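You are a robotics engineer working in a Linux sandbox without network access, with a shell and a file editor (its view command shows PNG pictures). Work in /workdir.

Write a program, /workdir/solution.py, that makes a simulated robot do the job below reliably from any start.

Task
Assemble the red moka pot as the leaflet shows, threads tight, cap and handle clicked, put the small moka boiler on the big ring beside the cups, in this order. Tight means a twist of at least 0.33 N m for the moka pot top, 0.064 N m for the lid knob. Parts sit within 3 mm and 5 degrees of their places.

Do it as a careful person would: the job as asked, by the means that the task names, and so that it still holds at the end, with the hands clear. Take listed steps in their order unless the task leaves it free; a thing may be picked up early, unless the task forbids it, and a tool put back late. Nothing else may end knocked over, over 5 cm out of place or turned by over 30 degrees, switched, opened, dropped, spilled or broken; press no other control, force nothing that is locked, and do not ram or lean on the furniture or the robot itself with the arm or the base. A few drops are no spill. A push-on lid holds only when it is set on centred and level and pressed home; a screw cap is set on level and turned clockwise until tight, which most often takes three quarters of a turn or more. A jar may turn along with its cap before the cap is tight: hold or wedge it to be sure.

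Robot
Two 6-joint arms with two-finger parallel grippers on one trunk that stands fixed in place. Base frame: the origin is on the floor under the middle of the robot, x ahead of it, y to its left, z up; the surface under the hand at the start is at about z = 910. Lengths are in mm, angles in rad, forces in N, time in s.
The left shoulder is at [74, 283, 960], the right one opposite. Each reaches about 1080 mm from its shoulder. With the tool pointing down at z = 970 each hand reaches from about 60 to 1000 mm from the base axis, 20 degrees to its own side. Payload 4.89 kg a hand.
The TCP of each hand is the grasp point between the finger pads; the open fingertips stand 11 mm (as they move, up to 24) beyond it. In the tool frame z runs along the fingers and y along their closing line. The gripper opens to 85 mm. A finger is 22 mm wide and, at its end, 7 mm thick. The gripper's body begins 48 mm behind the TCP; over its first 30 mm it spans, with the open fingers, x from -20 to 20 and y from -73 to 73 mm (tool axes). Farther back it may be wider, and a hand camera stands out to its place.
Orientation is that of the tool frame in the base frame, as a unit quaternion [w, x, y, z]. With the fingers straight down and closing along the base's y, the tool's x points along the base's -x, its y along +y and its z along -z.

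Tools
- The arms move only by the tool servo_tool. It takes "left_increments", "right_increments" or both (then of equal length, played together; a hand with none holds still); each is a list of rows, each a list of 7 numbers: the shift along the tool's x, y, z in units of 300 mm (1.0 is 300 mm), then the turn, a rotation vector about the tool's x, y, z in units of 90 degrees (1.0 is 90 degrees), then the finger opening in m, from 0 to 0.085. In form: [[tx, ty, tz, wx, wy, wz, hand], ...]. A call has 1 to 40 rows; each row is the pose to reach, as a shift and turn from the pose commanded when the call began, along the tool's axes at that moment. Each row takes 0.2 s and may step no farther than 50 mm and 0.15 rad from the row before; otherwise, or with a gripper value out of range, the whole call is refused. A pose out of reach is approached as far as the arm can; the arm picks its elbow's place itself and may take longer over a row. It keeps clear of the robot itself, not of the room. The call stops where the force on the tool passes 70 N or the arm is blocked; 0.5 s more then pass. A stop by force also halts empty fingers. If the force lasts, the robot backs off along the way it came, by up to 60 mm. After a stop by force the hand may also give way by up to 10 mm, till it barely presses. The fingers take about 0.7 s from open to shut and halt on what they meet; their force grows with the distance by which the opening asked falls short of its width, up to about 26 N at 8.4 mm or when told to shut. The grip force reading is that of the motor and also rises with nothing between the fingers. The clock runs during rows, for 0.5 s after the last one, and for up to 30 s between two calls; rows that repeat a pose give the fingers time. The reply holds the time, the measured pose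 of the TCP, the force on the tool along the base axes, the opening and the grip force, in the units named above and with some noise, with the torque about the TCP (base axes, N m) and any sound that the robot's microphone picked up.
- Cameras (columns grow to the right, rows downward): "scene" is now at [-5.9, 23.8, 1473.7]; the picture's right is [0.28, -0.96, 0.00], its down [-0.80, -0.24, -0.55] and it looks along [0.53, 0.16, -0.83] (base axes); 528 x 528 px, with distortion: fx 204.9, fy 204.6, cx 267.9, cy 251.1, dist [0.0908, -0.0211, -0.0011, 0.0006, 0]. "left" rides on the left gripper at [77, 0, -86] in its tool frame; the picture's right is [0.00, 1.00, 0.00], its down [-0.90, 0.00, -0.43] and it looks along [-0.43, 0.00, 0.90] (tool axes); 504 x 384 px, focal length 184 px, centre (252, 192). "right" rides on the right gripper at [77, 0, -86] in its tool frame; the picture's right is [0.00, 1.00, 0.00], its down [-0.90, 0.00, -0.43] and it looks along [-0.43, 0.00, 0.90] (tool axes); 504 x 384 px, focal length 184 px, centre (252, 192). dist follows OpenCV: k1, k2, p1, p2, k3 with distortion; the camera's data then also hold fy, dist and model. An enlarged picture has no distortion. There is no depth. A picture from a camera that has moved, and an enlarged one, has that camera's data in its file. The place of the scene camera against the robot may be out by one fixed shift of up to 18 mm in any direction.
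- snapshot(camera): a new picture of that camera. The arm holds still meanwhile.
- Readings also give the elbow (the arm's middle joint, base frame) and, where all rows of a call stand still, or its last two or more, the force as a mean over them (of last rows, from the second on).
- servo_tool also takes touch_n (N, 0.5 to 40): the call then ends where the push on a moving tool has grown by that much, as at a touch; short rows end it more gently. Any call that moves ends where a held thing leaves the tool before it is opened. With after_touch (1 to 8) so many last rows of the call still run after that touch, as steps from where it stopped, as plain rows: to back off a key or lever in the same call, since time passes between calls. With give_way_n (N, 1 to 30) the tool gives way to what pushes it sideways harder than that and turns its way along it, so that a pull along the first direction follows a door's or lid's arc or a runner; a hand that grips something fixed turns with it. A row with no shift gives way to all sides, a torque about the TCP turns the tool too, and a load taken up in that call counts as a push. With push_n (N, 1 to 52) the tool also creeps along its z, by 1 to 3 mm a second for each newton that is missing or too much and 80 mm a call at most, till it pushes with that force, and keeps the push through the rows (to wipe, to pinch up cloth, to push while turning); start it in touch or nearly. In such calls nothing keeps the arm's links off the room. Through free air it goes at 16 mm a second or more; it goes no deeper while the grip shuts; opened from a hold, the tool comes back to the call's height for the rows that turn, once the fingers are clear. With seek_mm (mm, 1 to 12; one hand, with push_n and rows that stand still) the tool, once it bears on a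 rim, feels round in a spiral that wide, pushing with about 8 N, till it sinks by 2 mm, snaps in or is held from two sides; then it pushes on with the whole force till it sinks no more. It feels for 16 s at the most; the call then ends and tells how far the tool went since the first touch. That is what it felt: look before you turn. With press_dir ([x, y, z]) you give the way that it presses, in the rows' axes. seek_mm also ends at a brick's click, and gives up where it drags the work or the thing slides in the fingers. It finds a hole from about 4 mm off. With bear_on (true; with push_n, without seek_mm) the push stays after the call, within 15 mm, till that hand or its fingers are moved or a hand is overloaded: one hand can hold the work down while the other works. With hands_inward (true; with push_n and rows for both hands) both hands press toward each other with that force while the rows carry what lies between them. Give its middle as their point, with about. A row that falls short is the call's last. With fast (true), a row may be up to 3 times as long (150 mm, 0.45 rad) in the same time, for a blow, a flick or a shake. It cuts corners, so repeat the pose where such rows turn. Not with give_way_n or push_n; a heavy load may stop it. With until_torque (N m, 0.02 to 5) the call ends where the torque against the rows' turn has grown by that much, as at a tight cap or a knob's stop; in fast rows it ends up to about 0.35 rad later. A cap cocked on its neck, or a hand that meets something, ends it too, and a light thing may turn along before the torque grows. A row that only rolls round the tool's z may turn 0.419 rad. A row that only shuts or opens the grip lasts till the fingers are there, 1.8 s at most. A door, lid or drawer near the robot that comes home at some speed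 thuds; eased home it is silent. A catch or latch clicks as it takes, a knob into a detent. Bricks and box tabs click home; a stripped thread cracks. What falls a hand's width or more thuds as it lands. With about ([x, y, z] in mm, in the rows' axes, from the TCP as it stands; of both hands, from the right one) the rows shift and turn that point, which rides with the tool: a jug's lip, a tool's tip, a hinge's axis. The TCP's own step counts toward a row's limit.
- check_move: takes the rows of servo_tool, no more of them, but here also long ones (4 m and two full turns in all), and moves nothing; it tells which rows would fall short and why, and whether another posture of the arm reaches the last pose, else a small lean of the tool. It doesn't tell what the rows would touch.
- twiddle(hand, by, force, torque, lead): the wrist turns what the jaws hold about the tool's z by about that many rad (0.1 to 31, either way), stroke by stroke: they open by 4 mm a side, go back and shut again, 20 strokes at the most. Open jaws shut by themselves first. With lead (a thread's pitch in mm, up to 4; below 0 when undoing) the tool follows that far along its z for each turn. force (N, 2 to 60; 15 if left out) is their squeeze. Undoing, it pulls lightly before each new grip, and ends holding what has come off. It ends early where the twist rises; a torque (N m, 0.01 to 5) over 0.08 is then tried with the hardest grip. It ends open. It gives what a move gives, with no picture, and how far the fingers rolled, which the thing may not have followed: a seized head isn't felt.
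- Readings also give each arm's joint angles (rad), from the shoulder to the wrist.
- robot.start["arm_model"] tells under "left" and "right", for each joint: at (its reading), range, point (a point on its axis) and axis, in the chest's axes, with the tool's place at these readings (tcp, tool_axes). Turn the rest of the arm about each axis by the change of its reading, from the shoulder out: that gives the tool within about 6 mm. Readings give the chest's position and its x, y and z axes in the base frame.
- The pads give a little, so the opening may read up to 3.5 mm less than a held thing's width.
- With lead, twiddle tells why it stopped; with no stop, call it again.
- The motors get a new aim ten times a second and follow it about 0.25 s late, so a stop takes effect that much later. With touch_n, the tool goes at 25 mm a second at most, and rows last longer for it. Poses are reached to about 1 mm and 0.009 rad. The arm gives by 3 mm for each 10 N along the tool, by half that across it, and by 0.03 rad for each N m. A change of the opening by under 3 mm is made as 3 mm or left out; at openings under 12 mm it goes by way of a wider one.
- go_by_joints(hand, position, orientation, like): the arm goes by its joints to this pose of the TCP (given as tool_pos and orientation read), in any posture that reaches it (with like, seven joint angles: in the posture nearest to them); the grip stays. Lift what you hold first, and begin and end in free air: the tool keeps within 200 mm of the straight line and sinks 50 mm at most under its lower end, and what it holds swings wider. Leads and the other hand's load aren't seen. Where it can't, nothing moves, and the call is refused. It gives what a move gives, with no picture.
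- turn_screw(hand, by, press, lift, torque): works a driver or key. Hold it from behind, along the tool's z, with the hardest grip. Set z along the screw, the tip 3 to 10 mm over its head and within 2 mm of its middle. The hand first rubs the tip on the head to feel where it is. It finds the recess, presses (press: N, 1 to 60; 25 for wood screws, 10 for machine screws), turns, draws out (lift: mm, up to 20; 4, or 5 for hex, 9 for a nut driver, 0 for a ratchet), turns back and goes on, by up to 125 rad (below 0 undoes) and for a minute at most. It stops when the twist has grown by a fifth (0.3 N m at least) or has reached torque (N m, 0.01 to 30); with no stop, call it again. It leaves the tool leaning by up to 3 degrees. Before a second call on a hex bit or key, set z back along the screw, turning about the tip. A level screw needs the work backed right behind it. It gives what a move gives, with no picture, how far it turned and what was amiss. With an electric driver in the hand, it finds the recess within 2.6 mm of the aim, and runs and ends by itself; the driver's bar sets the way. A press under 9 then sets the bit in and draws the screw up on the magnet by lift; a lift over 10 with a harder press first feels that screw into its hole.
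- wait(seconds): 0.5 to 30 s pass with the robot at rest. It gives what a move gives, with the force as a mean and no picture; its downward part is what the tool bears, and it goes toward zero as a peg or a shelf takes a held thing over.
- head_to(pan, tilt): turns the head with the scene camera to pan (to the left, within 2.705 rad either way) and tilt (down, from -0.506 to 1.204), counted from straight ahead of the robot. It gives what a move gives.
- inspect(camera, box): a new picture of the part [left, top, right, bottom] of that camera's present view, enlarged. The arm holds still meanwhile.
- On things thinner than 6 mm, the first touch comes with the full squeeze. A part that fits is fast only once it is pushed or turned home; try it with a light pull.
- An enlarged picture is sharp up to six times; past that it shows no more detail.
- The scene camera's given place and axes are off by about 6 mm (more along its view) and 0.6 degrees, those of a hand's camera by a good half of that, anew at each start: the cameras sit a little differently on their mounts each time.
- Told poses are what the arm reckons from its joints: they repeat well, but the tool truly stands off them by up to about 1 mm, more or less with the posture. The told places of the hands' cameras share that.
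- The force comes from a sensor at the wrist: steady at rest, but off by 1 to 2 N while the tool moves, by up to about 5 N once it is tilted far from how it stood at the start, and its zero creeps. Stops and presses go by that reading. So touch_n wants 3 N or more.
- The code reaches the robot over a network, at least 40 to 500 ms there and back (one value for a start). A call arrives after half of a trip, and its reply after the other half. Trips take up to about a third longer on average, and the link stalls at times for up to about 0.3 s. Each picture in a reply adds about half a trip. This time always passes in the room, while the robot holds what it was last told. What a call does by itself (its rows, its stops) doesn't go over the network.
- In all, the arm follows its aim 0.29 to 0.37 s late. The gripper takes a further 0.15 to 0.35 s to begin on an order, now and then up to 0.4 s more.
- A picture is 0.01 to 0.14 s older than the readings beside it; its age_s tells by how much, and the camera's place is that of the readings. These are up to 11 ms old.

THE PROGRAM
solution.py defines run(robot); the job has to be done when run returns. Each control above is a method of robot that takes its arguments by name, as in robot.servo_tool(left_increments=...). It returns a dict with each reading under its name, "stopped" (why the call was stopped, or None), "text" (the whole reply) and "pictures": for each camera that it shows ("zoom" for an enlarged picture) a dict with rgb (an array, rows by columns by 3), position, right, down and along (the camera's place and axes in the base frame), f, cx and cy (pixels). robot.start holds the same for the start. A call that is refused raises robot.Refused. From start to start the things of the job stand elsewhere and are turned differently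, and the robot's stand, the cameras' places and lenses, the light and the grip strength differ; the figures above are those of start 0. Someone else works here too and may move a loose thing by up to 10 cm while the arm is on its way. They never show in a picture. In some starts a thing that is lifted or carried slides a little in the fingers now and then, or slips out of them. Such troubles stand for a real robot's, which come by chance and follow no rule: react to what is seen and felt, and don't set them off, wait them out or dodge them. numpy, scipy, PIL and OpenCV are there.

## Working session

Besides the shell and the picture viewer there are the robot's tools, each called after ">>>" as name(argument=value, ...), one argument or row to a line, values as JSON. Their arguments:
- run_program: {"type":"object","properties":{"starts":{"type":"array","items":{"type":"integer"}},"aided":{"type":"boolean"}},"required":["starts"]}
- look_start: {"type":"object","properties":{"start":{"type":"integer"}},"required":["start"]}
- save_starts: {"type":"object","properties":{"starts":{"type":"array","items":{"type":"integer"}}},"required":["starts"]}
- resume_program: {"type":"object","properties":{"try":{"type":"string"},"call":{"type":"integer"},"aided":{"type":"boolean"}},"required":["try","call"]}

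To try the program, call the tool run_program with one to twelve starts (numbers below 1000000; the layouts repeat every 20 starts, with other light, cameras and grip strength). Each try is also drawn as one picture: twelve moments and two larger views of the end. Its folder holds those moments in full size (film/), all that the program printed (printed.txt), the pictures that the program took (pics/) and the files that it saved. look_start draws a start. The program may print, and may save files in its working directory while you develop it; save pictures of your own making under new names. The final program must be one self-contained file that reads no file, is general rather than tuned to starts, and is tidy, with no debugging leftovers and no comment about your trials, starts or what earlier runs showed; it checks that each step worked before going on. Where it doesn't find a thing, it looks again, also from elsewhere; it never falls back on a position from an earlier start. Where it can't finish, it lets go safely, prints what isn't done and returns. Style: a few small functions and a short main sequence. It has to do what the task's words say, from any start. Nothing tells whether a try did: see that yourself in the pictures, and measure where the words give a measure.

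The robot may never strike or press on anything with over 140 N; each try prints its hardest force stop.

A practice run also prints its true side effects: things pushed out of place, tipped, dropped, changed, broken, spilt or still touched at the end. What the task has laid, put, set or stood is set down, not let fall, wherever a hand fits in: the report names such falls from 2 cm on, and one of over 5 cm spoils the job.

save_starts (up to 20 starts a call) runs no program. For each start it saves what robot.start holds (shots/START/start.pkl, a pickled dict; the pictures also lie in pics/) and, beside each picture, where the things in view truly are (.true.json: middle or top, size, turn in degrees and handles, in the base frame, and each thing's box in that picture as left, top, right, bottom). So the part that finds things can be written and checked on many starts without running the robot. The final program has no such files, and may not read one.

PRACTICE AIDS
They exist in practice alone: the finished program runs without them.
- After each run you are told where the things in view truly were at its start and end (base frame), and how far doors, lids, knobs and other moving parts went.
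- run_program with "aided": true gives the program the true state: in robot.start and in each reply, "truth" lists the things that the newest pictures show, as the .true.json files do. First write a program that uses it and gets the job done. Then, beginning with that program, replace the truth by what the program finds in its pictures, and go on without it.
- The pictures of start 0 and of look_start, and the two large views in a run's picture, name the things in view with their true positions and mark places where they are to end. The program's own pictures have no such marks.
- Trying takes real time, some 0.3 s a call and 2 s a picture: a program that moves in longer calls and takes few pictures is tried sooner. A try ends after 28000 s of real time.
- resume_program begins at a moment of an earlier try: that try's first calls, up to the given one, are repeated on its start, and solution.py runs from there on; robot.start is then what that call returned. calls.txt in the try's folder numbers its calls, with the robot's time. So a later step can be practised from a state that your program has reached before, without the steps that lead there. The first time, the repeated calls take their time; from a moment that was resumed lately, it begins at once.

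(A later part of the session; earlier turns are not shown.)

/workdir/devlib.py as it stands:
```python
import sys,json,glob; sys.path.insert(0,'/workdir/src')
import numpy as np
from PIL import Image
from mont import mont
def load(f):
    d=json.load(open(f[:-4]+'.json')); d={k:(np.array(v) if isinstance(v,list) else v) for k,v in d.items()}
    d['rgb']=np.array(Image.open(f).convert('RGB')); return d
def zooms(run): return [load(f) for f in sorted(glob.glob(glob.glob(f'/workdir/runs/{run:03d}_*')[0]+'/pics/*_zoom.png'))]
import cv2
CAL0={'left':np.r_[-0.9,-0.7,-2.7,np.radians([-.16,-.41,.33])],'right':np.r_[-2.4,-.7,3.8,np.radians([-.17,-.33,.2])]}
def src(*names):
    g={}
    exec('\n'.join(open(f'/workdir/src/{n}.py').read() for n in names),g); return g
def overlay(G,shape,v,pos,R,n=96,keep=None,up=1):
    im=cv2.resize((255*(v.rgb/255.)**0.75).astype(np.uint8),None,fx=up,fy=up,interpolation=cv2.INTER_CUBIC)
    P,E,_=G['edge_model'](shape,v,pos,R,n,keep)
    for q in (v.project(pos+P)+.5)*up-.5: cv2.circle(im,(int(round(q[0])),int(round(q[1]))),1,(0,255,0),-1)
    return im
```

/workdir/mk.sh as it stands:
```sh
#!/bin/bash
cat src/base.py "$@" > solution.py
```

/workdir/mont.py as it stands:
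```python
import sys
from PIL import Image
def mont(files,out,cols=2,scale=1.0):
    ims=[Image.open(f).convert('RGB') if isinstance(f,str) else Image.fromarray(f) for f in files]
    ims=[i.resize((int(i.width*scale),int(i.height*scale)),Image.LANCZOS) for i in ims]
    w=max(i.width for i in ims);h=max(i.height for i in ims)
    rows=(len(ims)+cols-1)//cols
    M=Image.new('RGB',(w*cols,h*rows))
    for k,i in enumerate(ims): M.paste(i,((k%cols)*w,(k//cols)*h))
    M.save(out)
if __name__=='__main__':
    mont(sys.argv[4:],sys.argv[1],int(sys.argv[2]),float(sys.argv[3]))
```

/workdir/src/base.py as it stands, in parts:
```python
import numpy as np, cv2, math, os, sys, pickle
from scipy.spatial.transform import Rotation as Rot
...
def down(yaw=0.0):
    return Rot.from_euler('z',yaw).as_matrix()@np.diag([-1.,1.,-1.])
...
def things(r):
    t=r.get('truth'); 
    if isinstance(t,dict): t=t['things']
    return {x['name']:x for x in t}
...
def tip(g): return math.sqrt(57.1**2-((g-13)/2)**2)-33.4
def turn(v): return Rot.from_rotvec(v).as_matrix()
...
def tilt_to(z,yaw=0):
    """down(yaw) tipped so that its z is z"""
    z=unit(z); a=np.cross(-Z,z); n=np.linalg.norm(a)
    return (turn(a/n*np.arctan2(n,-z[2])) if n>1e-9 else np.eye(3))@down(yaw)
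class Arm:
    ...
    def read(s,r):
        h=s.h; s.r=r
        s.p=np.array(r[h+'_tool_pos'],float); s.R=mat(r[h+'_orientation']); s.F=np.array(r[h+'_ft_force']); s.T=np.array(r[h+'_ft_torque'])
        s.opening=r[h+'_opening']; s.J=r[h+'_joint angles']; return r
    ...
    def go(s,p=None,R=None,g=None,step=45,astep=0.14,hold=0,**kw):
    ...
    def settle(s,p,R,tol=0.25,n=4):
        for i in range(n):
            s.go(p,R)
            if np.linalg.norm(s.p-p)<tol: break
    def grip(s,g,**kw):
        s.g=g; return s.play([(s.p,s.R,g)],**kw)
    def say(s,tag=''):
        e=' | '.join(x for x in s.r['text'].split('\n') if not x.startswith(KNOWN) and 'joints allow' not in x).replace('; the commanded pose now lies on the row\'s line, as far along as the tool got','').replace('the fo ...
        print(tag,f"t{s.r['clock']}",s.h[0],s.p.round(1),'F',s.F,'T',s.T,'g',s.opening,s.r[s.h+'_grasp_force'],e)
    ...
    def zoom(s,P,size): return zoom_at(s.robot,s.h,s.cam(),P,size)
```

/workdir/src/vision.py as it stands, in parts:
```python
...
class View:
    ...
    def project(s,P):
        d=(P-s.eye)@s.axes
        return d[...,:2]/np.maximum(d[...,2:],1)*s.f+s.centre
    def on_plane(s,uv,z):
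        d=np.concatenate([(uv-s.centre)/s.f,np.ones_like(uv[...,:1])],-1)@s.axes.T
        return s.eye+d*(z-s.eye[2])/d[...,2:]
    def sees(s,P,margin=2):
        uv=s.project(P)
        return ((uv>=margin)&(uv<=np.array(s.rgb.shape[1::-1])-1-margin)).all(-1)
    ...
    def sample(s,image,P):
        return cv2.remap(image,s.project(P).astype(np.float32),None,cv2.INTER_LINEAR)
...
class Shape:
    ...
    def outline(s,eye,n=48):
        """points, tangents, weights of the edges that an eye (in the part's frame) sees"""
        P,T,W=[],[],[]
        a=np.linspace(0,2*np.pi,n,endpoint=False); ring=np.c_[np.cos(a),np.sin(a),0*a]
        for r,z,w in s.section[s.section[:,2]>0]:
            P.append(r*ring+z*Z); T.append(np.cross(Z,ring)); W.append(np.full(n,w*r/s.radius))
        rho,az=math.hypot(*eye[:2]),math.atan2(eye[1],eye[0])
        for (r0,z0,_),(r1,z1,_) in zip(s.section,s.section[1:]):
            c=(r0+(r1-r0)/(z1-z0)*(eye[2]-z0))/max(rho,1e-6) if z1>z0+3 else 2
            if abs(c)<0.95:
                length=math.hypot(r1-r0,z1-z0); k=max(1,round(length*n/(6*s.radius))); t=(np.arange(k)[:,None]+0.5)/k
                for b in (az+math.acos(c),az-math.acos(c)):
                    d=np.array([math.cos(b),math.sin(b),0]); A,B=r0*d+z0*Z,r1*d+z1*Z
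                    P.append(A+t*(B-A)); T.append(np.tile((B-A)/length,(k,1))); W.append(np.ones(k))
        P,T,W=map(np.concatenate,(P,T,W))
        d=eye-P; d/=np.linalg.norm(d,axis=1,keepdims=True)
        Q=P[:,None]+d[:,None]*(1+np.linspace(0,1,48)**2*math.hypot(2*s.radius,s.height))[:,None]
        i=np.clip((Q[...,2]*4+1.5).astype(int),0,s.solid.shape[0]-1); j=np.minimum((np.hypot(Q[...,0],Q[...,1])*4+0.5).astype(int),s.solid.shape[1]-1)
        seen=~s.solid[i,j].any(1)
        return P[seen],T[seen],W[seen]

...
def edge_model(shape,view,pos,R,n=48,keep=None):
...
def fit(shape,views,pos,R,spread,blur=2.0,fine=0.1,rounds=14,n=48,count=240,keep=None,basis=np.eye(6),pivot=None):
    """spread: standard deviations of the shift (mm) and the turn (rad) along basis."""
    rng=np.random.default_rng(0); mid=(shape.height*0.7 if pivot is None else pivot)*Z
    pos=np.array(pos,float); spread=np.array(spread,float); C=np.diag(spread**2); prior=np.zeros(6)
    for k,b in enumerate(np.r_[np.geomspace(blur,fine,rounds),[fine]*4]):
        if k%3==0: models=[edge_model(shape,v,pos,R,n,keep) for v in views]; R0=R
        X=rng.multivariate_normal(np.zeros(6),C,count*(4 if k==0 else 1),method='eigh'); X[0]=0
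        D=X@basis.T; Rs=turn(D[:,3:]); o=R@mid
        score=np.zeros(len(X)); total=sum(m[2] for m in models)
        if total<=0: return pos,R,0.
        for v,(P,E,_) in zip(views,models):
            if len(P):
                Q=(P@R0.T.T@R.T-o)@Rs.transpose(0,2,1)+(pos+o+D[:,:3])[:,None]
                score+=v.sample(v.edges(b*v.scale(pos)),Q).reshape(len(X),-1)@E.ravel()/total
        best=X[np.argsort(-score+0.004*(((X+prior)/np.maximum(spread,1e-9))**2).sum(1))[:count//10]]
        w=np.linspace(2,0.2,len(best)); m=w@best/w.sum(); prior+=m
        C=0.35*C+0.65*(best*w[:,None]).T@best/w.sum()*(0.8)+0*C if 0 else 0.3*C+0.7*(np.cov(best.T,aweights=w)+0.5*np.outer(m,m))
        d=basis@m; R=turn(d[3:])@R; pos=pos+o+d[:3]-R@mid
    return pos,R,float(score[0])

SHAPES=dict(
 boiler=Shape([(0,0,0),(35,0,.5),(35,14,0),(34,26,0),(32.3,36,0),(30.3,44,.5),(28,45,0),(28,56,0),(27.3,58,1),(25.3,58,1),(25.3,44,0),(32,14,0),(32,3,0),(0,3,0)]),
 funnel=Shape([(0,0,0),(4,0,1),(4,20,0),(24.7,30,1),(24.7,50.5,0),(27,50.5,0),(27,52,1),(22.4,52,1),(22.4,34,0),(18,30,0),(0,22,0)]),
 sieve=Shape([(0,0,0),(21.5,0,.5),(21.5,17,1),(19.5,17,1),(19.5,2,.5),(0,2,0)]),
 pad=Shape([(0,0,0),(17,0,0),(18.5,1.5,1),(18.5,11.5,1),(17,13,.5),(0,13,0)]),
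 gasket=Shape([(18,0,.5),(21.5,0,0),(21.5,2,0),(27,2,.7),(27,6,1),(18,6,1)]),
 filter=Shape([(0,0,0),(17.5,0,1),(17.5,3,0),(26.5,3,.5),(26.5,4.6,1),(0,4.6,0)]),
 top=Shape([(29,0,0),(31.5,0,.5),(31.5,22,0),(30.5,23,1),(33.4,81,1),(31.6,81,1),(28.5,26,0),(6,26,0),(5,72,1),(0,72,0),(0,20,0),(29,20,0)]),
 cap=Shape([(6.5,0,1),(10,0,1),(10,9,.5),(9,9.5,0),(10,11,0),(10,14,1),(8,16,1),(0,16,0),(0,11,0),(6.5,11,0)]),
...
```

View /tmp/m.png

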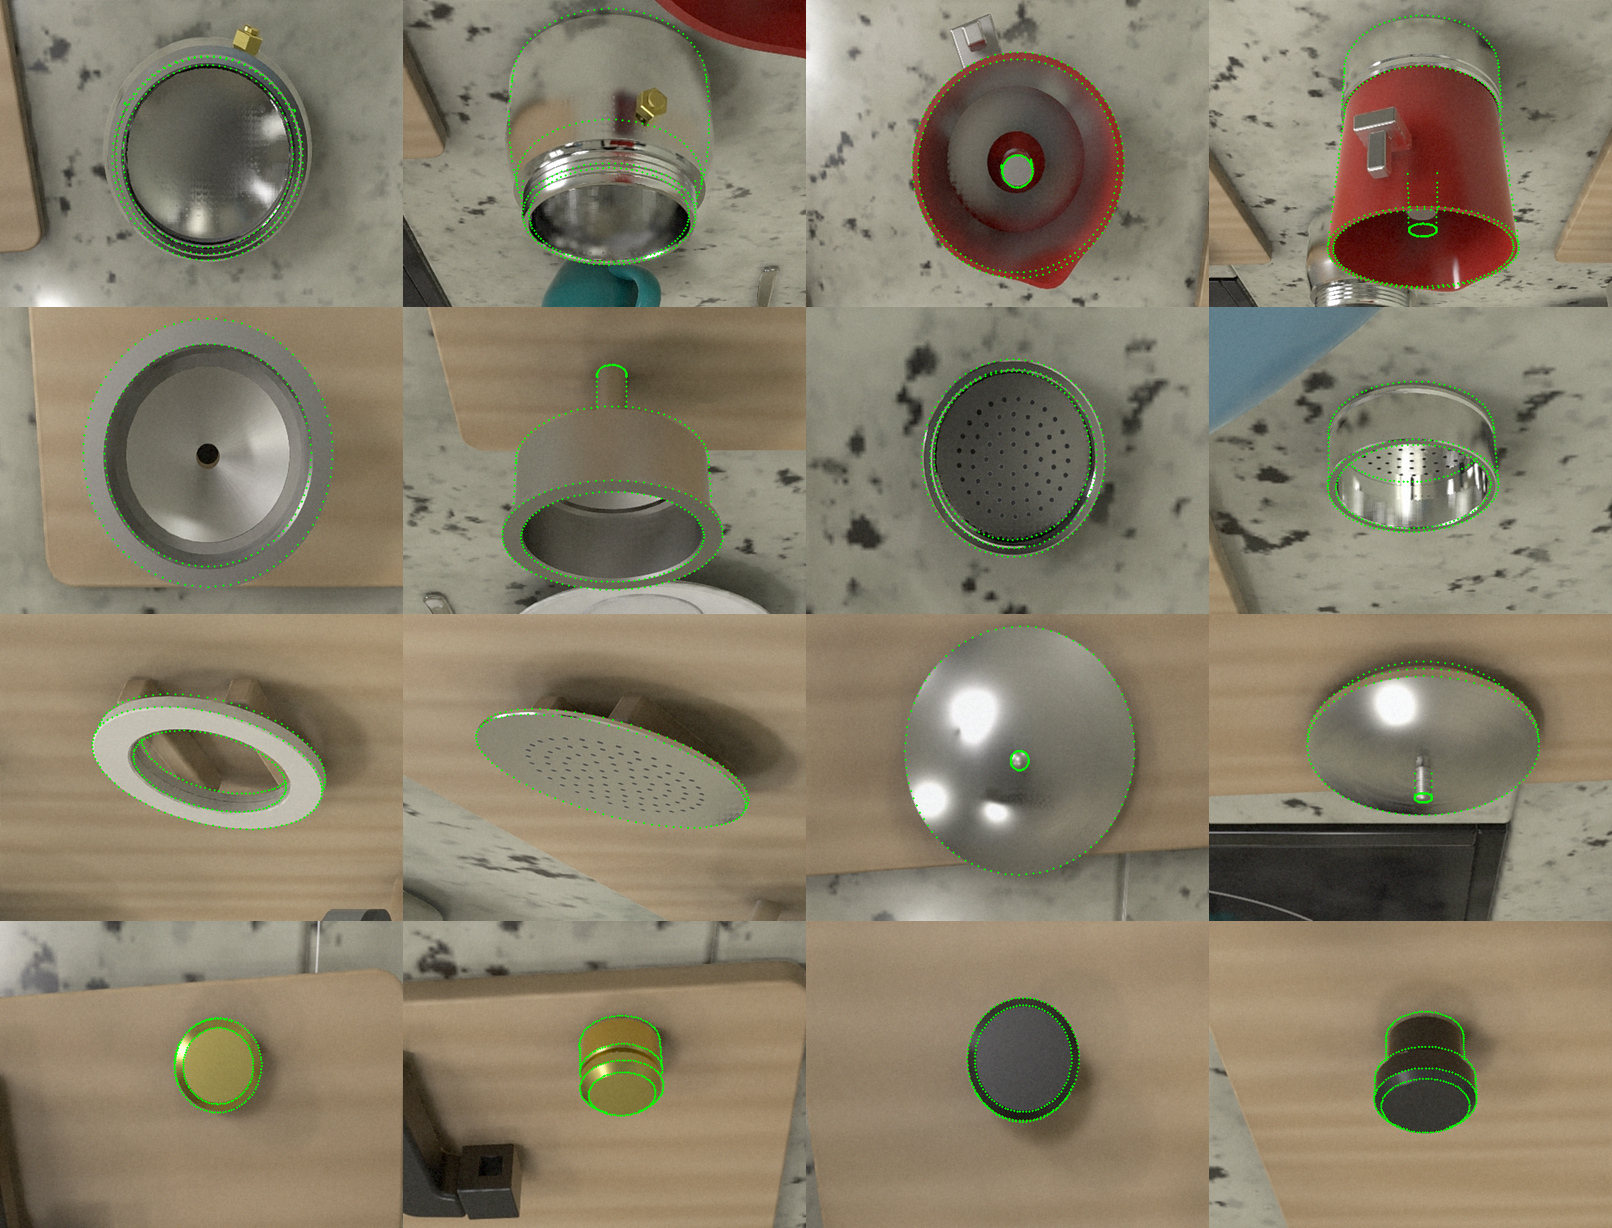

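```bash
cd /workdir; cat > prof2.py <<'E'
from devlib import *
G=src('base','vision'); globals().update(G)
P=zooms(6); P8=zooms(8)
def grid(v,o,ex,ez,us,vs,sc):
    u=np.arange(*us,1/sc); w=np.arange(vs[1],vs[0],-1/sc)
    im=v.sample(v.rgb,o+w[:,None,None]*ez+u[None,:,None]*ex)
    im=(255*(im/255.)**0.7).astype(np.uint8)
    for t in range(-100,100,5):
        y=int((vs[1]-t)*sc); x=int((t-u[0])*sc)
        if 0<=y<im.shape[0]: im[y,::5]=(0,255,255); cv2.putText(im,str(t),(0,y),0,.35,(255,255,0))
        if 0<=x<im.shape[1]: im[::5,x]=(0,255,255); cv2.putText(im,str(t),(x,10),0,.35,(255,255,0))
    return im
X,Y=np.eye(3)[:2]
v=View(P[0],CAL0['left']); a=grid(v,np.array([510,83,968.]),Y,X,(-35,35),(-35,35),8)
v=View(P8[-7]); b=cv2.resize(P8[-7]['rgb'][90:440,140:490],None,fx=1.6,fy=1.6,interpolation=cv2.INTER_CUBIC)
v=View(P[2],CAL0['left']); ex=np.array([-.945,-.326,0]); c=grid(v,np.array([373.2,113.07,985]),ex,np.cross(Z,ex),(-15,55),(-35,35),8)
v=View(P[3],CAL0['left']); d=grid(v,np.array([373.2,113.07,909.1])+ex*44.5,np.cross(Z,ex),Z,(-20,20),(45,90),12)
v=View(P[18],CAL0['right']); u=np.array([np.cos(.07),np.sin(.07),0]); e=grid(v,np.array([406,-89,934.]),-np.cross(Z,u),u,(-25,25),(-35,35),8)
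v=View(P[19],CAL0['right']); f=grid(v,np.array([406,-89,918.])+u*14,-np.cross(Z,u),Z,(-25,25),(-10,30),11)
mont([a,b,c,d,e,f],'/tmp/m.png',3,0.95)
E
python3 prof2.py
```

```text
(no output)
```

View /tmp/m.png

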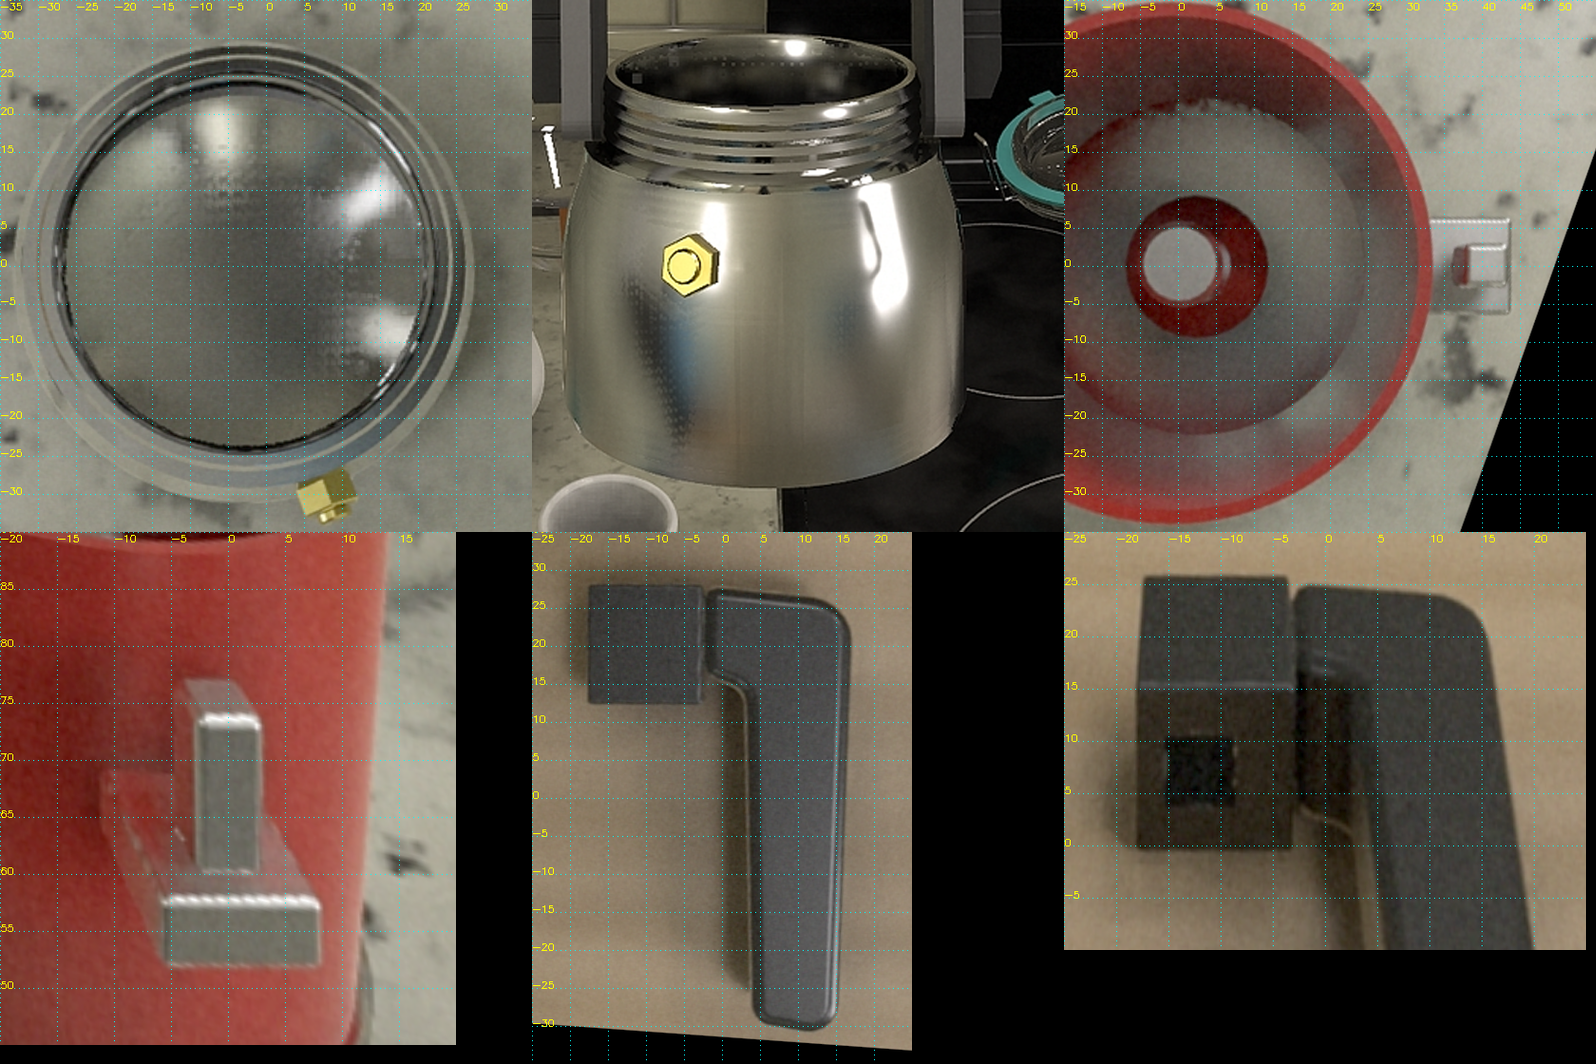

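```bash
cd /workdir; python3 - <<'E'
s=open('src/vision.py').read()
s=s.replace("[(0,0,0),(35,0,.5),(35,14,0),(34,26,0),(32.3,36,0),(30.3,44,.5),(28,45,0),(28,56,0),(27.3,58,1),(25.3,58,1),(25.3,44,0),(32,14,0),(32,3,0),(0,3,0)]","[(0,0,0),(34.5,0,.5),(35,8,0),(35,26,0),(33.8,36,0),(31.6,45,.7),(28,45,0),(28,56,0),(27,58,1),(25,58,1),(25,44,0),(32,26,0),(32,3,0),(0,3,0)]")
s=s.replace("(6,26,0),(5,72,1),(0,72,0)","(9,26,0),(6,63,0),(5.1,66,2),(0,66,0)")
s=s.replace("(1+np.linspace(0,1,48)**2*math.hypot(2*s.radius,s.height))","np.arange(1,math.hypot(2*s.radius,s.height),1.2)")
s=s.replace("C=0.35*C+0.65*(best*w[:,None]).T@best/w.sum()*(0.8)+0*C if 0 else 0.3*C","C=0.3*C").replace("(P@R0.T.T@R.T-o)","(P@R0@R.T-o)")
open('src/vision.py','w').write(s)
E
cat > src/exp.py <<'E'
CAL0={'left':np.r_[-0.9,-0.7,-2.7,np.radians([-.16,-.41,.33])],'right':np.r_[-2.4,-.7,3.8,np.radians([-.17,-.33,.2])]}
NAMES=dict(boiler='small moka boiler',funnel='moka pot funnel',sieve='sieve insert',pad='coffee pad',gasket='rubber gasket',filter='filter disc',top='moka pot top',cap='splash cap',handle='moka pot handle',lid='moka pot lid',knob='lid knob')
NP=[0]
def look(a,P,size):
    return View(a.zoom(P,size),CAL0[a.h],(a.p,a.R,a.opening))
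def show(tag,shape,views,pos,R,sc,keep=None):
    print('  fit',tag,pos.round(1),np.degrees(R[:2,2]).round(1),round(sc,2))
    for v in views:
        im=(255*(v.rgb/255.)**0.75).astype(np.uint8)
        P,E,_=edge_model(shape,v,pos,R,64,keep)
        for q in v.project(pos+P): cv2.circle(im,(int(round(q[0])),int(round(q[1]))),1,(0,255,0),-1)
        cv2.putText(im,tag,(5,20),0,.6,(255,255,0),2)
        NP[0]+=1; Image.fromarray(im).save(f'ov_{NP[0]:03d}.jpg')
def two_views(a,top,R,size,g=None,h=75):
    V=[]
    for dx in (-70,0):
        a.go(top+R@[dx,0,-h],R,g=g,hold=1); V.append(look(a,top,size))
    return V
def locate(a,n,pos,R=None,yaw=0,tilt=.1,g=None,keep=None):
    S=SHAPES[n]; V=two_views(a,pos+Z*S.height,down(yaw),2*S.radius+30,g)
    pos,R,sc=fit(S,V,pos,np.eye(3),[3,3,3,tilt,tilt,0],keep=keep); show(n,S,V,pos,R,sc,keep)
    return pos,R
def in_hand(a,n,rel,keep=None):
    S=SHAPES[n]; pos=a.p+a.R@rel[0]; R=a.R@rel[1]
    v=look(a,pos+R[:,2]*S.height*.7,2*S.radius+16)
    B=np.kron(np.eye(2),a.R)
    pos,R,sc=fit(S,[v],pos,R,[1.5,.5,1.5,.02,.06,0],basis=B,blur=1.2,keep=keep); show(n+' in hand',S,[v],pos,R,sc,keep)
    new=a.R.T@(pos-a.p),a.R.T@R
    print('  rel',rel[0].round(1),'->',new[0].round(1),np.degrees(new[1][:2,2]).round(1)); return new
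def pick(a,n,pos,depth,squeeze=10,yaw=0,w=None):
    S=SHAPES[n]; w=w or 2*S.radius; g=min(85,w+12)
    a.go([pos[0],pos[1],1090],down(yaw),g=g)
    pos,R=locate(a,n,pos,yaw=yaw,tilt=.15)
    ax=R[:,2] if R[2,2]<np.cos(.04) else Z
    Rt=tilt_to(-ax,yaw); p=pos+R[:,2]*(S.height-depth)+ax*tip(w-(squeeze if n=='gasket' else 0))
    a.settle(p+ax*(depth+4),Rt,.4); a.go(p,Rt,step=5,touch_n=4); a.say('at '+n); a.grip(w-squeeze); a.say('grip')
    rel=a.R.T@(pos-a.p),a.R.T@R; rel[0][1]=0
    a.go(a.p+Z*20,step=10); a.go([a.p[0],a.p[1],1090],down(yaw))
    return rel
def aligned(a,rel,pos,yaw=0):
    R=down(yaw); ax=R@rel[1][:,2]; c=np.cross(ax,Z); R=turn(c/max(1e-9,np.linalg.norm(c))*np.arccos(np.clip(ax[2],-1,1)))@R
    return pos-R@rel[0],R
def foot(T,n):
    t=T[NAMES[n]]; return np.array([*t['centre'][:2],t['foot_top_z'][0]])
E
cat > src/t6.py <<'E'
def run(robot):
    L=Arm(robot,'left'); Rr=Arm(robot,'right'); T=things(robot.start)
    Rr.go([450,-350,1300])
    L.go([510,83,1100],down()); pot,_=locate(L,'boiler',foot(T,'boiler'),tilt=0)
    for n,depth,sq,seat,low in (('funnel',3,10,7.5,20),('sieve',4,10,42,42),('pad',5,2,44,53),('gasket',4,10,57.5,57.5),('filter',3,10,60.5,60.5)):
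        S=SHAPES[n]
        rel=pick(L,n,foot(T,n),depth,sq)
        L.go([pot[0],pot[1],1090],down())
        if n!='gasket': rel=in_hand(L,n,rel)
        p,R=aligned(L,rel,pot+Z*(68 if n!='funnel' else 33))
        L.go(p+Z*40,R); L.settle(p,R)
        p,R=aligned(L,rel,pot+Z*(seat-4))
        L.go(p,R,step=2,touch_n=3); L.say('down '+n); print('  foot at',(L.p+L.R@rel[0]-pot).round(1),'tips',round(L.p[2]-tip(L.opening)-pot[2],1))
        L.grip(2*S.radius+6); L.go(L.p+Z*50)
        keep=lambda P:P[:,2]>S.height-1
        q,R=locate(L,n,pot+Z*seat,keep=keep,g=85); print('  SEAT',n,(q-pot).round(1), things(robot.snapshot(camera='left'))[NAMES[n]])
    L.go([450,450,1300],down())
E
./mk.sh src/vision.py src/exp.py src/t6.py
```

```text
(no output)
```

>>> run_program(
  starts=[0],
  aided=true,
)

```text
start 0: the program ran to its end; ended at 165 s after 132 calls; force stops 0; side effects: none; picture: runs/010_start0/film.png
truly, at the start (base frame, mm): small moka boiler middle [510.0, 81.0, 939.0], turned -110.0 degrees; moka pot funnel middle [510.0, 247.0, 944.0], turned -165.0 degrees; sieve insert middle [381.0, 521.0, 918.0], turned 60.0 degrees; coffee pad middle [558.0, 404.0, 921.0], turned -91.0 degrees; rubber gasket middle [406.0, 381.0, 929.0], turned -90.0 degrees; filter disc middle [406.0, 281.0, 928.0], turned -90.0 degrees; moka pot lid middle [520.0, -54.0, 930.0], turned -67.0 degrees; moka pot top middle [371.0, 111.0, 950.0], turned -161.0 degrees; splash cap middle [378.0, -41.0, 926.0], turned 20.0 degrees; moka pot handle middle [406.0, -89.0, 926.0], turned -86.0 degrees; lid knob middle [458.0, -157.0, 928.0], turned -13.0 degrees; big ring beside the cups top [745.0, -195.0, 912.0], turned -90.0 degrees; long beech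 board middle [451.0, 331.0, 924.0], turned -90.0 degrees; saucer middle [680.0, 260.0, 918.0], turned -90.0 degrees; short beech board middle [459.0, -99.0, 914.0], turned -86.0 degrees; saucer middle [700.0, 400.0, 918.0], turned -90.0 degrees
truly, at the end (base frame, mm): small moka boiler middle [510.0, 81.0, 939.0], turned -110.0 degrees; moka pot funnel middle [511.0, 80.0, 944.0], turned -166.0 degrees; rubber gasket middle [406.0, 381.0, 929.0], turned -90.0 degrees; filter disc middle [510.0, 79.0, 969.0], turned -90.0 degrees; moka pot lid middle [520.0, -54.0, 930.0], turned -67.0 degrees; moka pot top middle [371.0, 111.0, 950.0], turned -161.0 degrees; splash cap middle [378.0, -41.0, 926.0], turned 20.0 degrees; moka pot handle middle [406.0, -89.0, 926.0], turned -86.0 degrees; lid knob middle [458.0, -157.0, 928.0], turned -13.0 degrees; big ring beside the cups top [745.0, -195.0, 912.0], turned -90.0 degrees; moka pot leaflet middle [441.0, -502.0, 1043.0], turned -98.0 degrees; long beech board middle [451.0, 331.0, 924.0], turned -90.0 degrees
truly, parts that move: top cutlery unit drawer slides from 0 (shut) to 475 (open) mm: 0 at the start, 0 to 0 on the way, 0 at the end; kitchen scale tare button slides from 0 (shut) to 2 (open) mm: -0 at the start, -0 to -0 on the way, -0 at the end; pantry cupboard drawer slides from 0 (shut) to 475 (open) mm: 0 at the start, 0 to 0 on the way, 0 at the end
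[-0.4 -1.2] 0.45
  rel [-0.2  0.  33.9] -> [-1.4  0.1 34.2] [ 0.5 -0.9]
down sieve t64.6 l [509.1  80.6 991.7] F [-0.2 -0.8  1.2] T [ 0.1  -0.05  0.  ] g 42.5 21.8 stopped in row 11 (left hand): touch
  foot at [-0.3 -0.2 49.9] tips 62.3
  fit sieve [508.9  79.9 947.8] [1.4 0.9] 0.57
  SEAT sieve [-1.6 -0.3 40.2] {'name': 'sieve insert', 'centre': [510.0, 80.0, 958.0], 'size': [43.0, 43.0, 17.0], 'yaw': 56.0, 'tilt': 0, 'foot_top_z': [950.0, 967.0]}
  fit pad [554.4 403.3 913.3] [18.  -0.2] 0.34
at pad t80.5 l [563.8 403.1 942.2] F [1.9 0.4 0.9] T [-0.04  0.26  0.05] g 49.1 0.2 
grip t81.9 l [563.8 403.3 942.1] F [2.5 0.1 0.8] T [0.   0.33 0.03] g 36.7 3.4 
  fit pad in hand [ 511.3   79.3 1058.5] [ 2.5 -0.5] 0.46
  rel [-0.1  0.  30.3] -> [-0.6 -0.4 31.2] [-2.7 -0.5]
down pad t95.6 l [508.4  81.4 992.6] F [ 0.2 -0.4  1. ] T [ 0.06 -0.02  0.01] g 36.3 2.6 stopped in row 10 (left hand): touch
  foot at [-0.2  0.3 53.9] tips 62.5
  fit pad [507.9  79.8 952.2] [4.2 1.2] 0.43
  SEAT pad [-2.7 -0.4 44.6] {'name': 'coffee pad', 'centre': [510.0, 81.0, 959.0], 'size': [37.0, 37.0, 13.0], 'yaw': -99.0, 'tilt': 0, 'foot_top_z': [953.0, 966.0]}
  fit gasket [405.4 380.6 926.1] [-4.4  0. ] 0.43
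at gasket t115.1 l [403.6 381.2 949.7] F [-0.9  0.3  0. ] T [-0.05 -0.13  0.  ] g 65.9 0.0 
grip t116.8 l [403.5 381.2 949.7] F [-0.3  0.1  0.2] T [-0.03 -0.07  0.01] g 44.9 0.8 
down gasket t126.4 l [510.4  79.9 990.9] F [ 0.  -0.1  1.5] T [ 0.01 -0.02  0.  ] g 44.5 0.7 stopped in row 7 (left hand): touch
  foot at [-0.1 -0.4 59.6] tips 61.8
  fit gasket [509.8  80.1 963.6] [-4.1 -0.5] 0.42
  SEAT gasket [-0.8 -0.1 56. ] {'name': 'rubber gasket', 'centre': [406.0, 381.0, 929.0], 'size': [54.0, 54.0, 6.0], 'yaw': -90.0, 'tilt': 0, 'foot_top_z': [926.0, 932.0]}
  fit filter [405.2 280.7 924.7] [1.3 1.1] 0.59
at filter t141.6 l [405.4 281.1 946.7] F [-0.6 -0.1 -0.1] T [-0.01 -0.08  0.02] g 65.1 0.0 
grip t143.0 l [405.4 281.1 946.8] F [-1.  -0.2  0.2] T [-0.01 -0.13  0.02] g 52.6 21.9 
  fit filter in hand [ 511.5   80.  1069.4] [ 0.3 -3.5] 0.55
  rel [ 0.3  0.  22.1] -> [-1.3  0.3 20.9] [-0.7 -3.3]
down filter t155.6 l [509.3  80.6 991.1] F [-0.6 -0.5 -0.1] T [ 0.1  -0.1   0.01] g 52.6 21.6 stopped in row 5 (left hand): touch
  foot at [ 0.2 -0.7 62.6] tips 63.3
  fit filter [508.8  78.8 965.3] [ 0.3 -0.2] 0.54
  SEAT filter [-1.8 -1.5 57.6] {'name': 'filter disc', 'centre': [510.0, 79.0, 969.0], 'size': [53.0, 53.0, 5.0], 'yaw': -90.0, 'tilt': 0, 'foot_top_z': [966.0, 971.0]}
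```

```bash
cd /workdir; R=$(ls -d runs/* | tail -1); cut -c1-200 $R/printed.txt | head -40; ls $R; python3 mont.py /tmp/m.png 5 0.6 $(ls $R/ov_*.jpg)
```

```text
  fit boiler [510.6  80.2 907.6] [0. 0.] 0.43
  fit funnel [508.8 245.9 917.7] [0.1 0.6] 0.37
at funnel t16.3 l [508.5 246.4 986.5] F [-0.1 -0.3  0.3] T [ 0.05 -0.01  0.01] g 66.3 0.1 
grip t17.9 l [508.5 246.4 986.6] F [0.2 0.  0.8] T [0.04 0.03 0.01] g 53.8 23.0 
  fit funnel in hand [ 511.    80.5 1019.3] [-1.1 -0.2] 0.44
  rel [-0.3  0.  68.9] -> [-1.4 -0.1 70.1] [0.8 0.1]
down funnel t31.6 l [510.6  79.8 987.4] F [-0.4 -0.2  1.2] T [ 0.03 -0.05  0.02] g 53.8 22.2 stopped in row 15 (left hand): touch
  foot at [ 0.3 -0.1  9.6] tips 59.9
  fit funnel [515.1  83.3 918.7] [-5.6 -3.9] 0.47
  SEAT funnel [ 4.5  3.1 11.1] {'name': 'moka pot funnel', 'centre': [512.0, 80.0, 944.0], 'size': [54.0, 54.0, 52.0], 'yaw': -166.0, 'tilt': 0, 'foot_top_z': [918.0, 969.0]}
  fit sieve [380.3 520.7 908. ] [ 0.6 -1.1] 0.49
at sieve t50.8 l [380.1 520.  941.8] F [0.1 0.2 0.7] T [-0.03  0.01  0.  ] g 55.0 0.2 
grip t52.2 l [380.1 520.  941.9] F [0.  0.4 0.5] T [-0.06 -0.02  0.  ] g 42.5 22.4 
  fit sieve in hand [ 510.    79.5 1055.3] [-0.4 -1.2] 0.45
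  rel [-0.2  0.  33.9] -> [-1.4  0.1 34.2] [ 0.5 -0.9]
down sieve t64.6 l [509.1  80.6 991.7] F [-0.2 -0.8  1.2] T [ 0.1  -0.05  0.  ] g 42.5 21.8 stopped in row 11 (left hand): touch
  foot at [-0.3 -0.2 49.9] tips 62.3
  fit sieve [508.9  79.9 947.8] [1.4 0.9] 0.57
  SEAT sieve [-1.6 -0.3 40.2] {'name': 'sieve insert', 'centre': [510.0, 80.0, 958.0], 'size': [43.0, 43.0, 17.0], 'yaw': 56.0, 'tilt': 0, 'foot_top_z': [950.0, 967.0]}
  fit pad [554.4 403.3 913.3] [18.  -0.2] 0.34
at pad t80.5 l [563.8 403.1 942.2] F [1.9 0.4 0.9] T [-0.04  0.26  0.05] g 49.1 0.2 
grip t81.9 l [563.8 403.3 942.1] F [2.5 0.1 0.8] T [0.   0.33 0.03] g 36.7 3.4 
  fit pad in hand [ 511.3   79.3 1058.5] [ 2.5 -0.5] 0.46
  rel [-0.1  0.  30.3] -> [-0.6 -0.4 31.2] [-2.7 -0.5]
down pad t95.6 l [508.4  81.4 992.6] F [ 0.2 -0.4  1. ] T [ 0.06 -0.02  0.01] g 36.3 2.6 stopped in row 10 (left hand): touch
  foot at [-0.2  0.3 53.9] tips 62.5
  fit pad [507.9  79.8 952.2] [4.2 1.2] 0.43
  SEAT pad [-2.7 -0.4 44.6] {'name': 'coffee pad', 'centre': [510.0, 81.0, 959.0], 'size': [37.0, 37.0, 13.0], 'yaw': -99.0, 'tilt': 0, 'foot_top_z': [953.0, 966.0]}
  fit gasket [405.4 380.6 926.1] [-4.4  0. ] 0.43
at gasket t115.1 l [403.6 381.2 949.7] F [-0.9  0.3  0. ] T [-0.05 -0.13  0.  ] g 65.9 0.0 
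grip t116.8 l [403.5 381.2 949.7] F [-0.3  0.1  0.2] T [-0.03 -0.07  0.01] g 44.9 0.8 
down gasket t126.4 l [510.4  79.9 990.9] F [ 0.  -0.1  1.5] T [ 0.01 -0.02  0.  ] g 44.5 0.7 stopped in row 7 (left hand): touch
  foot at [-0.1 -0.4 59.6] tips 61.8
  fit gasket [509.8  80.1 963.6] [-4.1 -0.5] 0.42
  SEAT gasket [-0.8 -0.1 56. ] {'name': 'rubber gasket', 'centre': [406.0, 381.0, 929.0], 'size': [54.0, 54.0, 6.0], 'yaw': -90.0, 'tilt': 0, 'foot_top_z': [926.0, 932.0]}
  fit filter [405.2 280.7 924.7] [1.3 1.1] 0.59
at filter t141.6 l [405.4 281.1 946.7] F [-0.6 -0.1 -0.1] T [-0.01 -0.08  0.02] g 65.1 0.0 
grip t143.0 l [405.4 281.1 946.8] F [-1.  -0.2  0.2] T [-0.01 -0.13  0.02] g 52.6 21.9 
  fit filter in hand [ 511.5   80.  1069.4] [ 0.3 -3.5] 0.55
  rel [ 0.3  0.  22.1] -> [-1.3  0.3 20.9] [-0.7 -3.3]
calls.txt
film
film.png
ov_001.jpg
ov_002.jpg
ov_003.jpg
ov_004.jpg
ov_005.jpg
ov_006.jpg
ov_007.jpg
ov_008.jpg
ov_009.jpg
ov_010.jpg
ov_011.jpg
ov_012.jpg
ov_013.jpg
ov_014.jpg
ov_015.jpg
ov_016.jpg
ov_017.jpg
ov_018.jpg
ov_019.jpg
ov_020.jpg
ov_021.jpg
ov_022.jpg
ov_023.jpg
ov_024.jpg
ov_025.jpg
ov_026.jpg
pics
printed.txt
solution.py
```

View /tmp/m.png

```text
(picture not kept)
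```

```bash
cd /workdir; ls . src runs; cat > src/calib.py <<'E'
def flat_picture(view,origin,size,z):
    """Band-passed top view of the plane at height z, 1 mm a pixel, and where it is bare stone."""
    G=np.dstack([*(np.indices(size)+np.reshape(origin,(2,1,1))),np.full(size,z)])
    rgb=cv2.remap(view.rgb,view.project(G).astype(np.float32),None,cv2.INTER_CUBIC).astype(np.float32)
    grey=np.log(rgb.mean(-1)+20)
    soft=cv2.GaussianBlur(rgb,(0,0),3)+10
    seen=view.sees(G); tint=np.log(soft[...,0]/soft[...,2]); tint-=np.percentile(tint[seen],35) if seen.any() else 0
    stone=cv2.erode((abs(tint)<0.15).astype(np.uint8),np.ones((19,19)))
    return cv2.GaussianBlur(grey,(0,0),0.9)-cv2.GaussianBlur(grey,(0,0),6),stone&cv2.erode(seen.astype(np.uint8),np.ones((47,47)),borderValue=0)

def speckle_matches(A,B,mask):
    corners=cv2.goodFeaturesToTrack(A,150,0.01,14,mask=mask,blockSize=11); out=[]
    for u,v in ([] if corners is None else corners[:,0].astype(int)):
        S=cv2.matchTemplate(B[v-22:v+23,u-22:u+23],A[v-9:v+10,u-9:u+10],cv2.TM_CCOEFF_NORMED)
        j,i=np.unravel_index(S.argmax(),S.shape)
        if S[j,i]>0.88 and 0<min(i,j) and max(i,j)<26:
            dj,di=(0.5*(l-r)/(l-2*m+r) for l,m,r in (S[j-1:j+2,i],S[j,i-1:i+2]))
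            out.append([v,u,v+j-13+dj,u+i-13+di])
    return np.reshape(out,(-1,2,2))

def calibrate(pics,table=910.,prior=1.0,verbose=False):
    x=np.zeros(7); sigma=np.array([3,3,3,.006,.006,.006,prior])
    for scales in ((3,1),(1,0.4)):
        views=[View(p,x[:6]) for p in pics]; z=table+x[6]
        eyes=np.array([v.eye[:2] for v in views]); origin=eyes.min(0)-250; size=tuple((np.ptp(eyes,axis=0)+500).astype(int))
        flats=[flat_picture(v,origin,size,z) for v in views]; pairs=[]
        for i,j in itertools.combinations(range(len(pics)),2):
            M=speckle_matches(flats[i][0],flats[j][0],flats[i][1]&flats[j][1])+origin
            M=np.concatenate([M,np.full((len(M),2,1),z)],-1)
            pairs.append((i,j,views[i].project(M[:,0]),views[j].project(M[:,1])))
        def misfit(x):
            V=[View(p,x[:6]) for p in pics]
            return np.concatenate([(V[i].on_plane(a,table+x[6])-V[j].on_plane(b,table+x[6]))[:,:2].ravel() for i,j,a,b in pairs])
        for s in scales:
            def cost(x):
                r=misfit(x)/s
                return np.r_[np.sign(r)*np.sqrt(np.log1p(r*r)),x/sigma]
            x=least_squares(cost,x,x_scale=sigma).x
    r=misfit(x)
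    if verbose: print(x[:3],np.degrees(x[3:6]),x[6].round(2),'n',len(r)//2,'med',np.median(abs(r)).round(2),(abs(r)<1).mean().round(2))
    return x[:6],table+x[6]
E
sed -i 's/^import numpy as np, cv2, math, os, sys, pickle/import numpy as np, cv2, math, os, sys, pickle, itertools, time\nfrom scipy.optimize import least_squares/' src/base.py
cat > cal2.py <<'E'
from devlib import *
globals().update(src('base','vision','calib'))
P=zooms(8)
for V in (P[:8],P[8:16]):
    for sub in ((0,1,2,3,4,5,6,7),(0,1,2,4,6,7),(0,1,6,7),(3,4,5,6,7),(1,2,3,5,6)):
        t=time.time(); print(sub,end=' '); calibrate([V[i] for i in sub],prior=5,verbose=True)
    print(time.time()-t)
E
python3 cal2.py
```

```text
.:
cal1.py
devlib.py
fit1.py
mk.sh
mont.py
ortho.py
pics
prof.py
prof2.py
runs
shots
solution.py
src
start0
truths.py

runs:
002_start1
003_start0
004_start13
005_start13
006_start0
007_start0
008_start0
009_start0
010_start0

src:
base.py
exp.py
t1.py
t2.py
t3.py
t4.py
t5.py
t6.py
vision.py
(0, 1, 2, 3, 4, 5, 6, 7) [-0.92 -0.76 -2.41] [-0.16 -0.41  0.32] -0.98 n 1432 med 0.2 0.96
(0, 1, 2, 4, 6, 7) [-0.51 -1.76 -3.17] [-0.31 -0.48  0.38] -0.9 n 966 med 0.19 0.95
(0, 1, 6, 7) [-0.09 -0.69 -5.21] [-0.25 -0.5   0.27] -1.09 n 469 med 0.12 0.96
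(3, 4, 5, 6, 7) [-0.64 -1.8  -1.24] [-0.34 -0.47  0.33] -0.56 n 292 med 0.1 0.99
(1, 2, 3, 5, 6) [-1.27 -0.79 -1.29] [-0.1  -0.32  0.21] -1.78 n 488 med 0.14 0.97
1.4708013534545898
(0, 1, 2, 3, 4, 5, 6, 7) [-2.35 -0.7   3.75] [-0.18 -0.33  0.19] 0.43 n 989 med 0.13 0.94
(0, 1, 2, 4, 6, 7) [-2.21 -0.81  3.63] [-0.19 -0.35  0.19] 0.44 n 684 med 0.1 0.93
(0, 1, 6, 7) [-2.47 -0.54  3.26] [-0.17 -0.3   0.15] 0.4 n 307 med 0.12 0.94
(3, 4, 5, 6, 7) [-2.11 -1.16  4.43] [-0.26 -0.37  0.15] 0.51 n 227 med 0.11 0.98
(1, 2, 3, 5, 6) [-2.54 -0.93  4.27] [-0.18 -0.28  0.13] 0.14 n 324 med 0.2 0.87
1.5533132553100586
```

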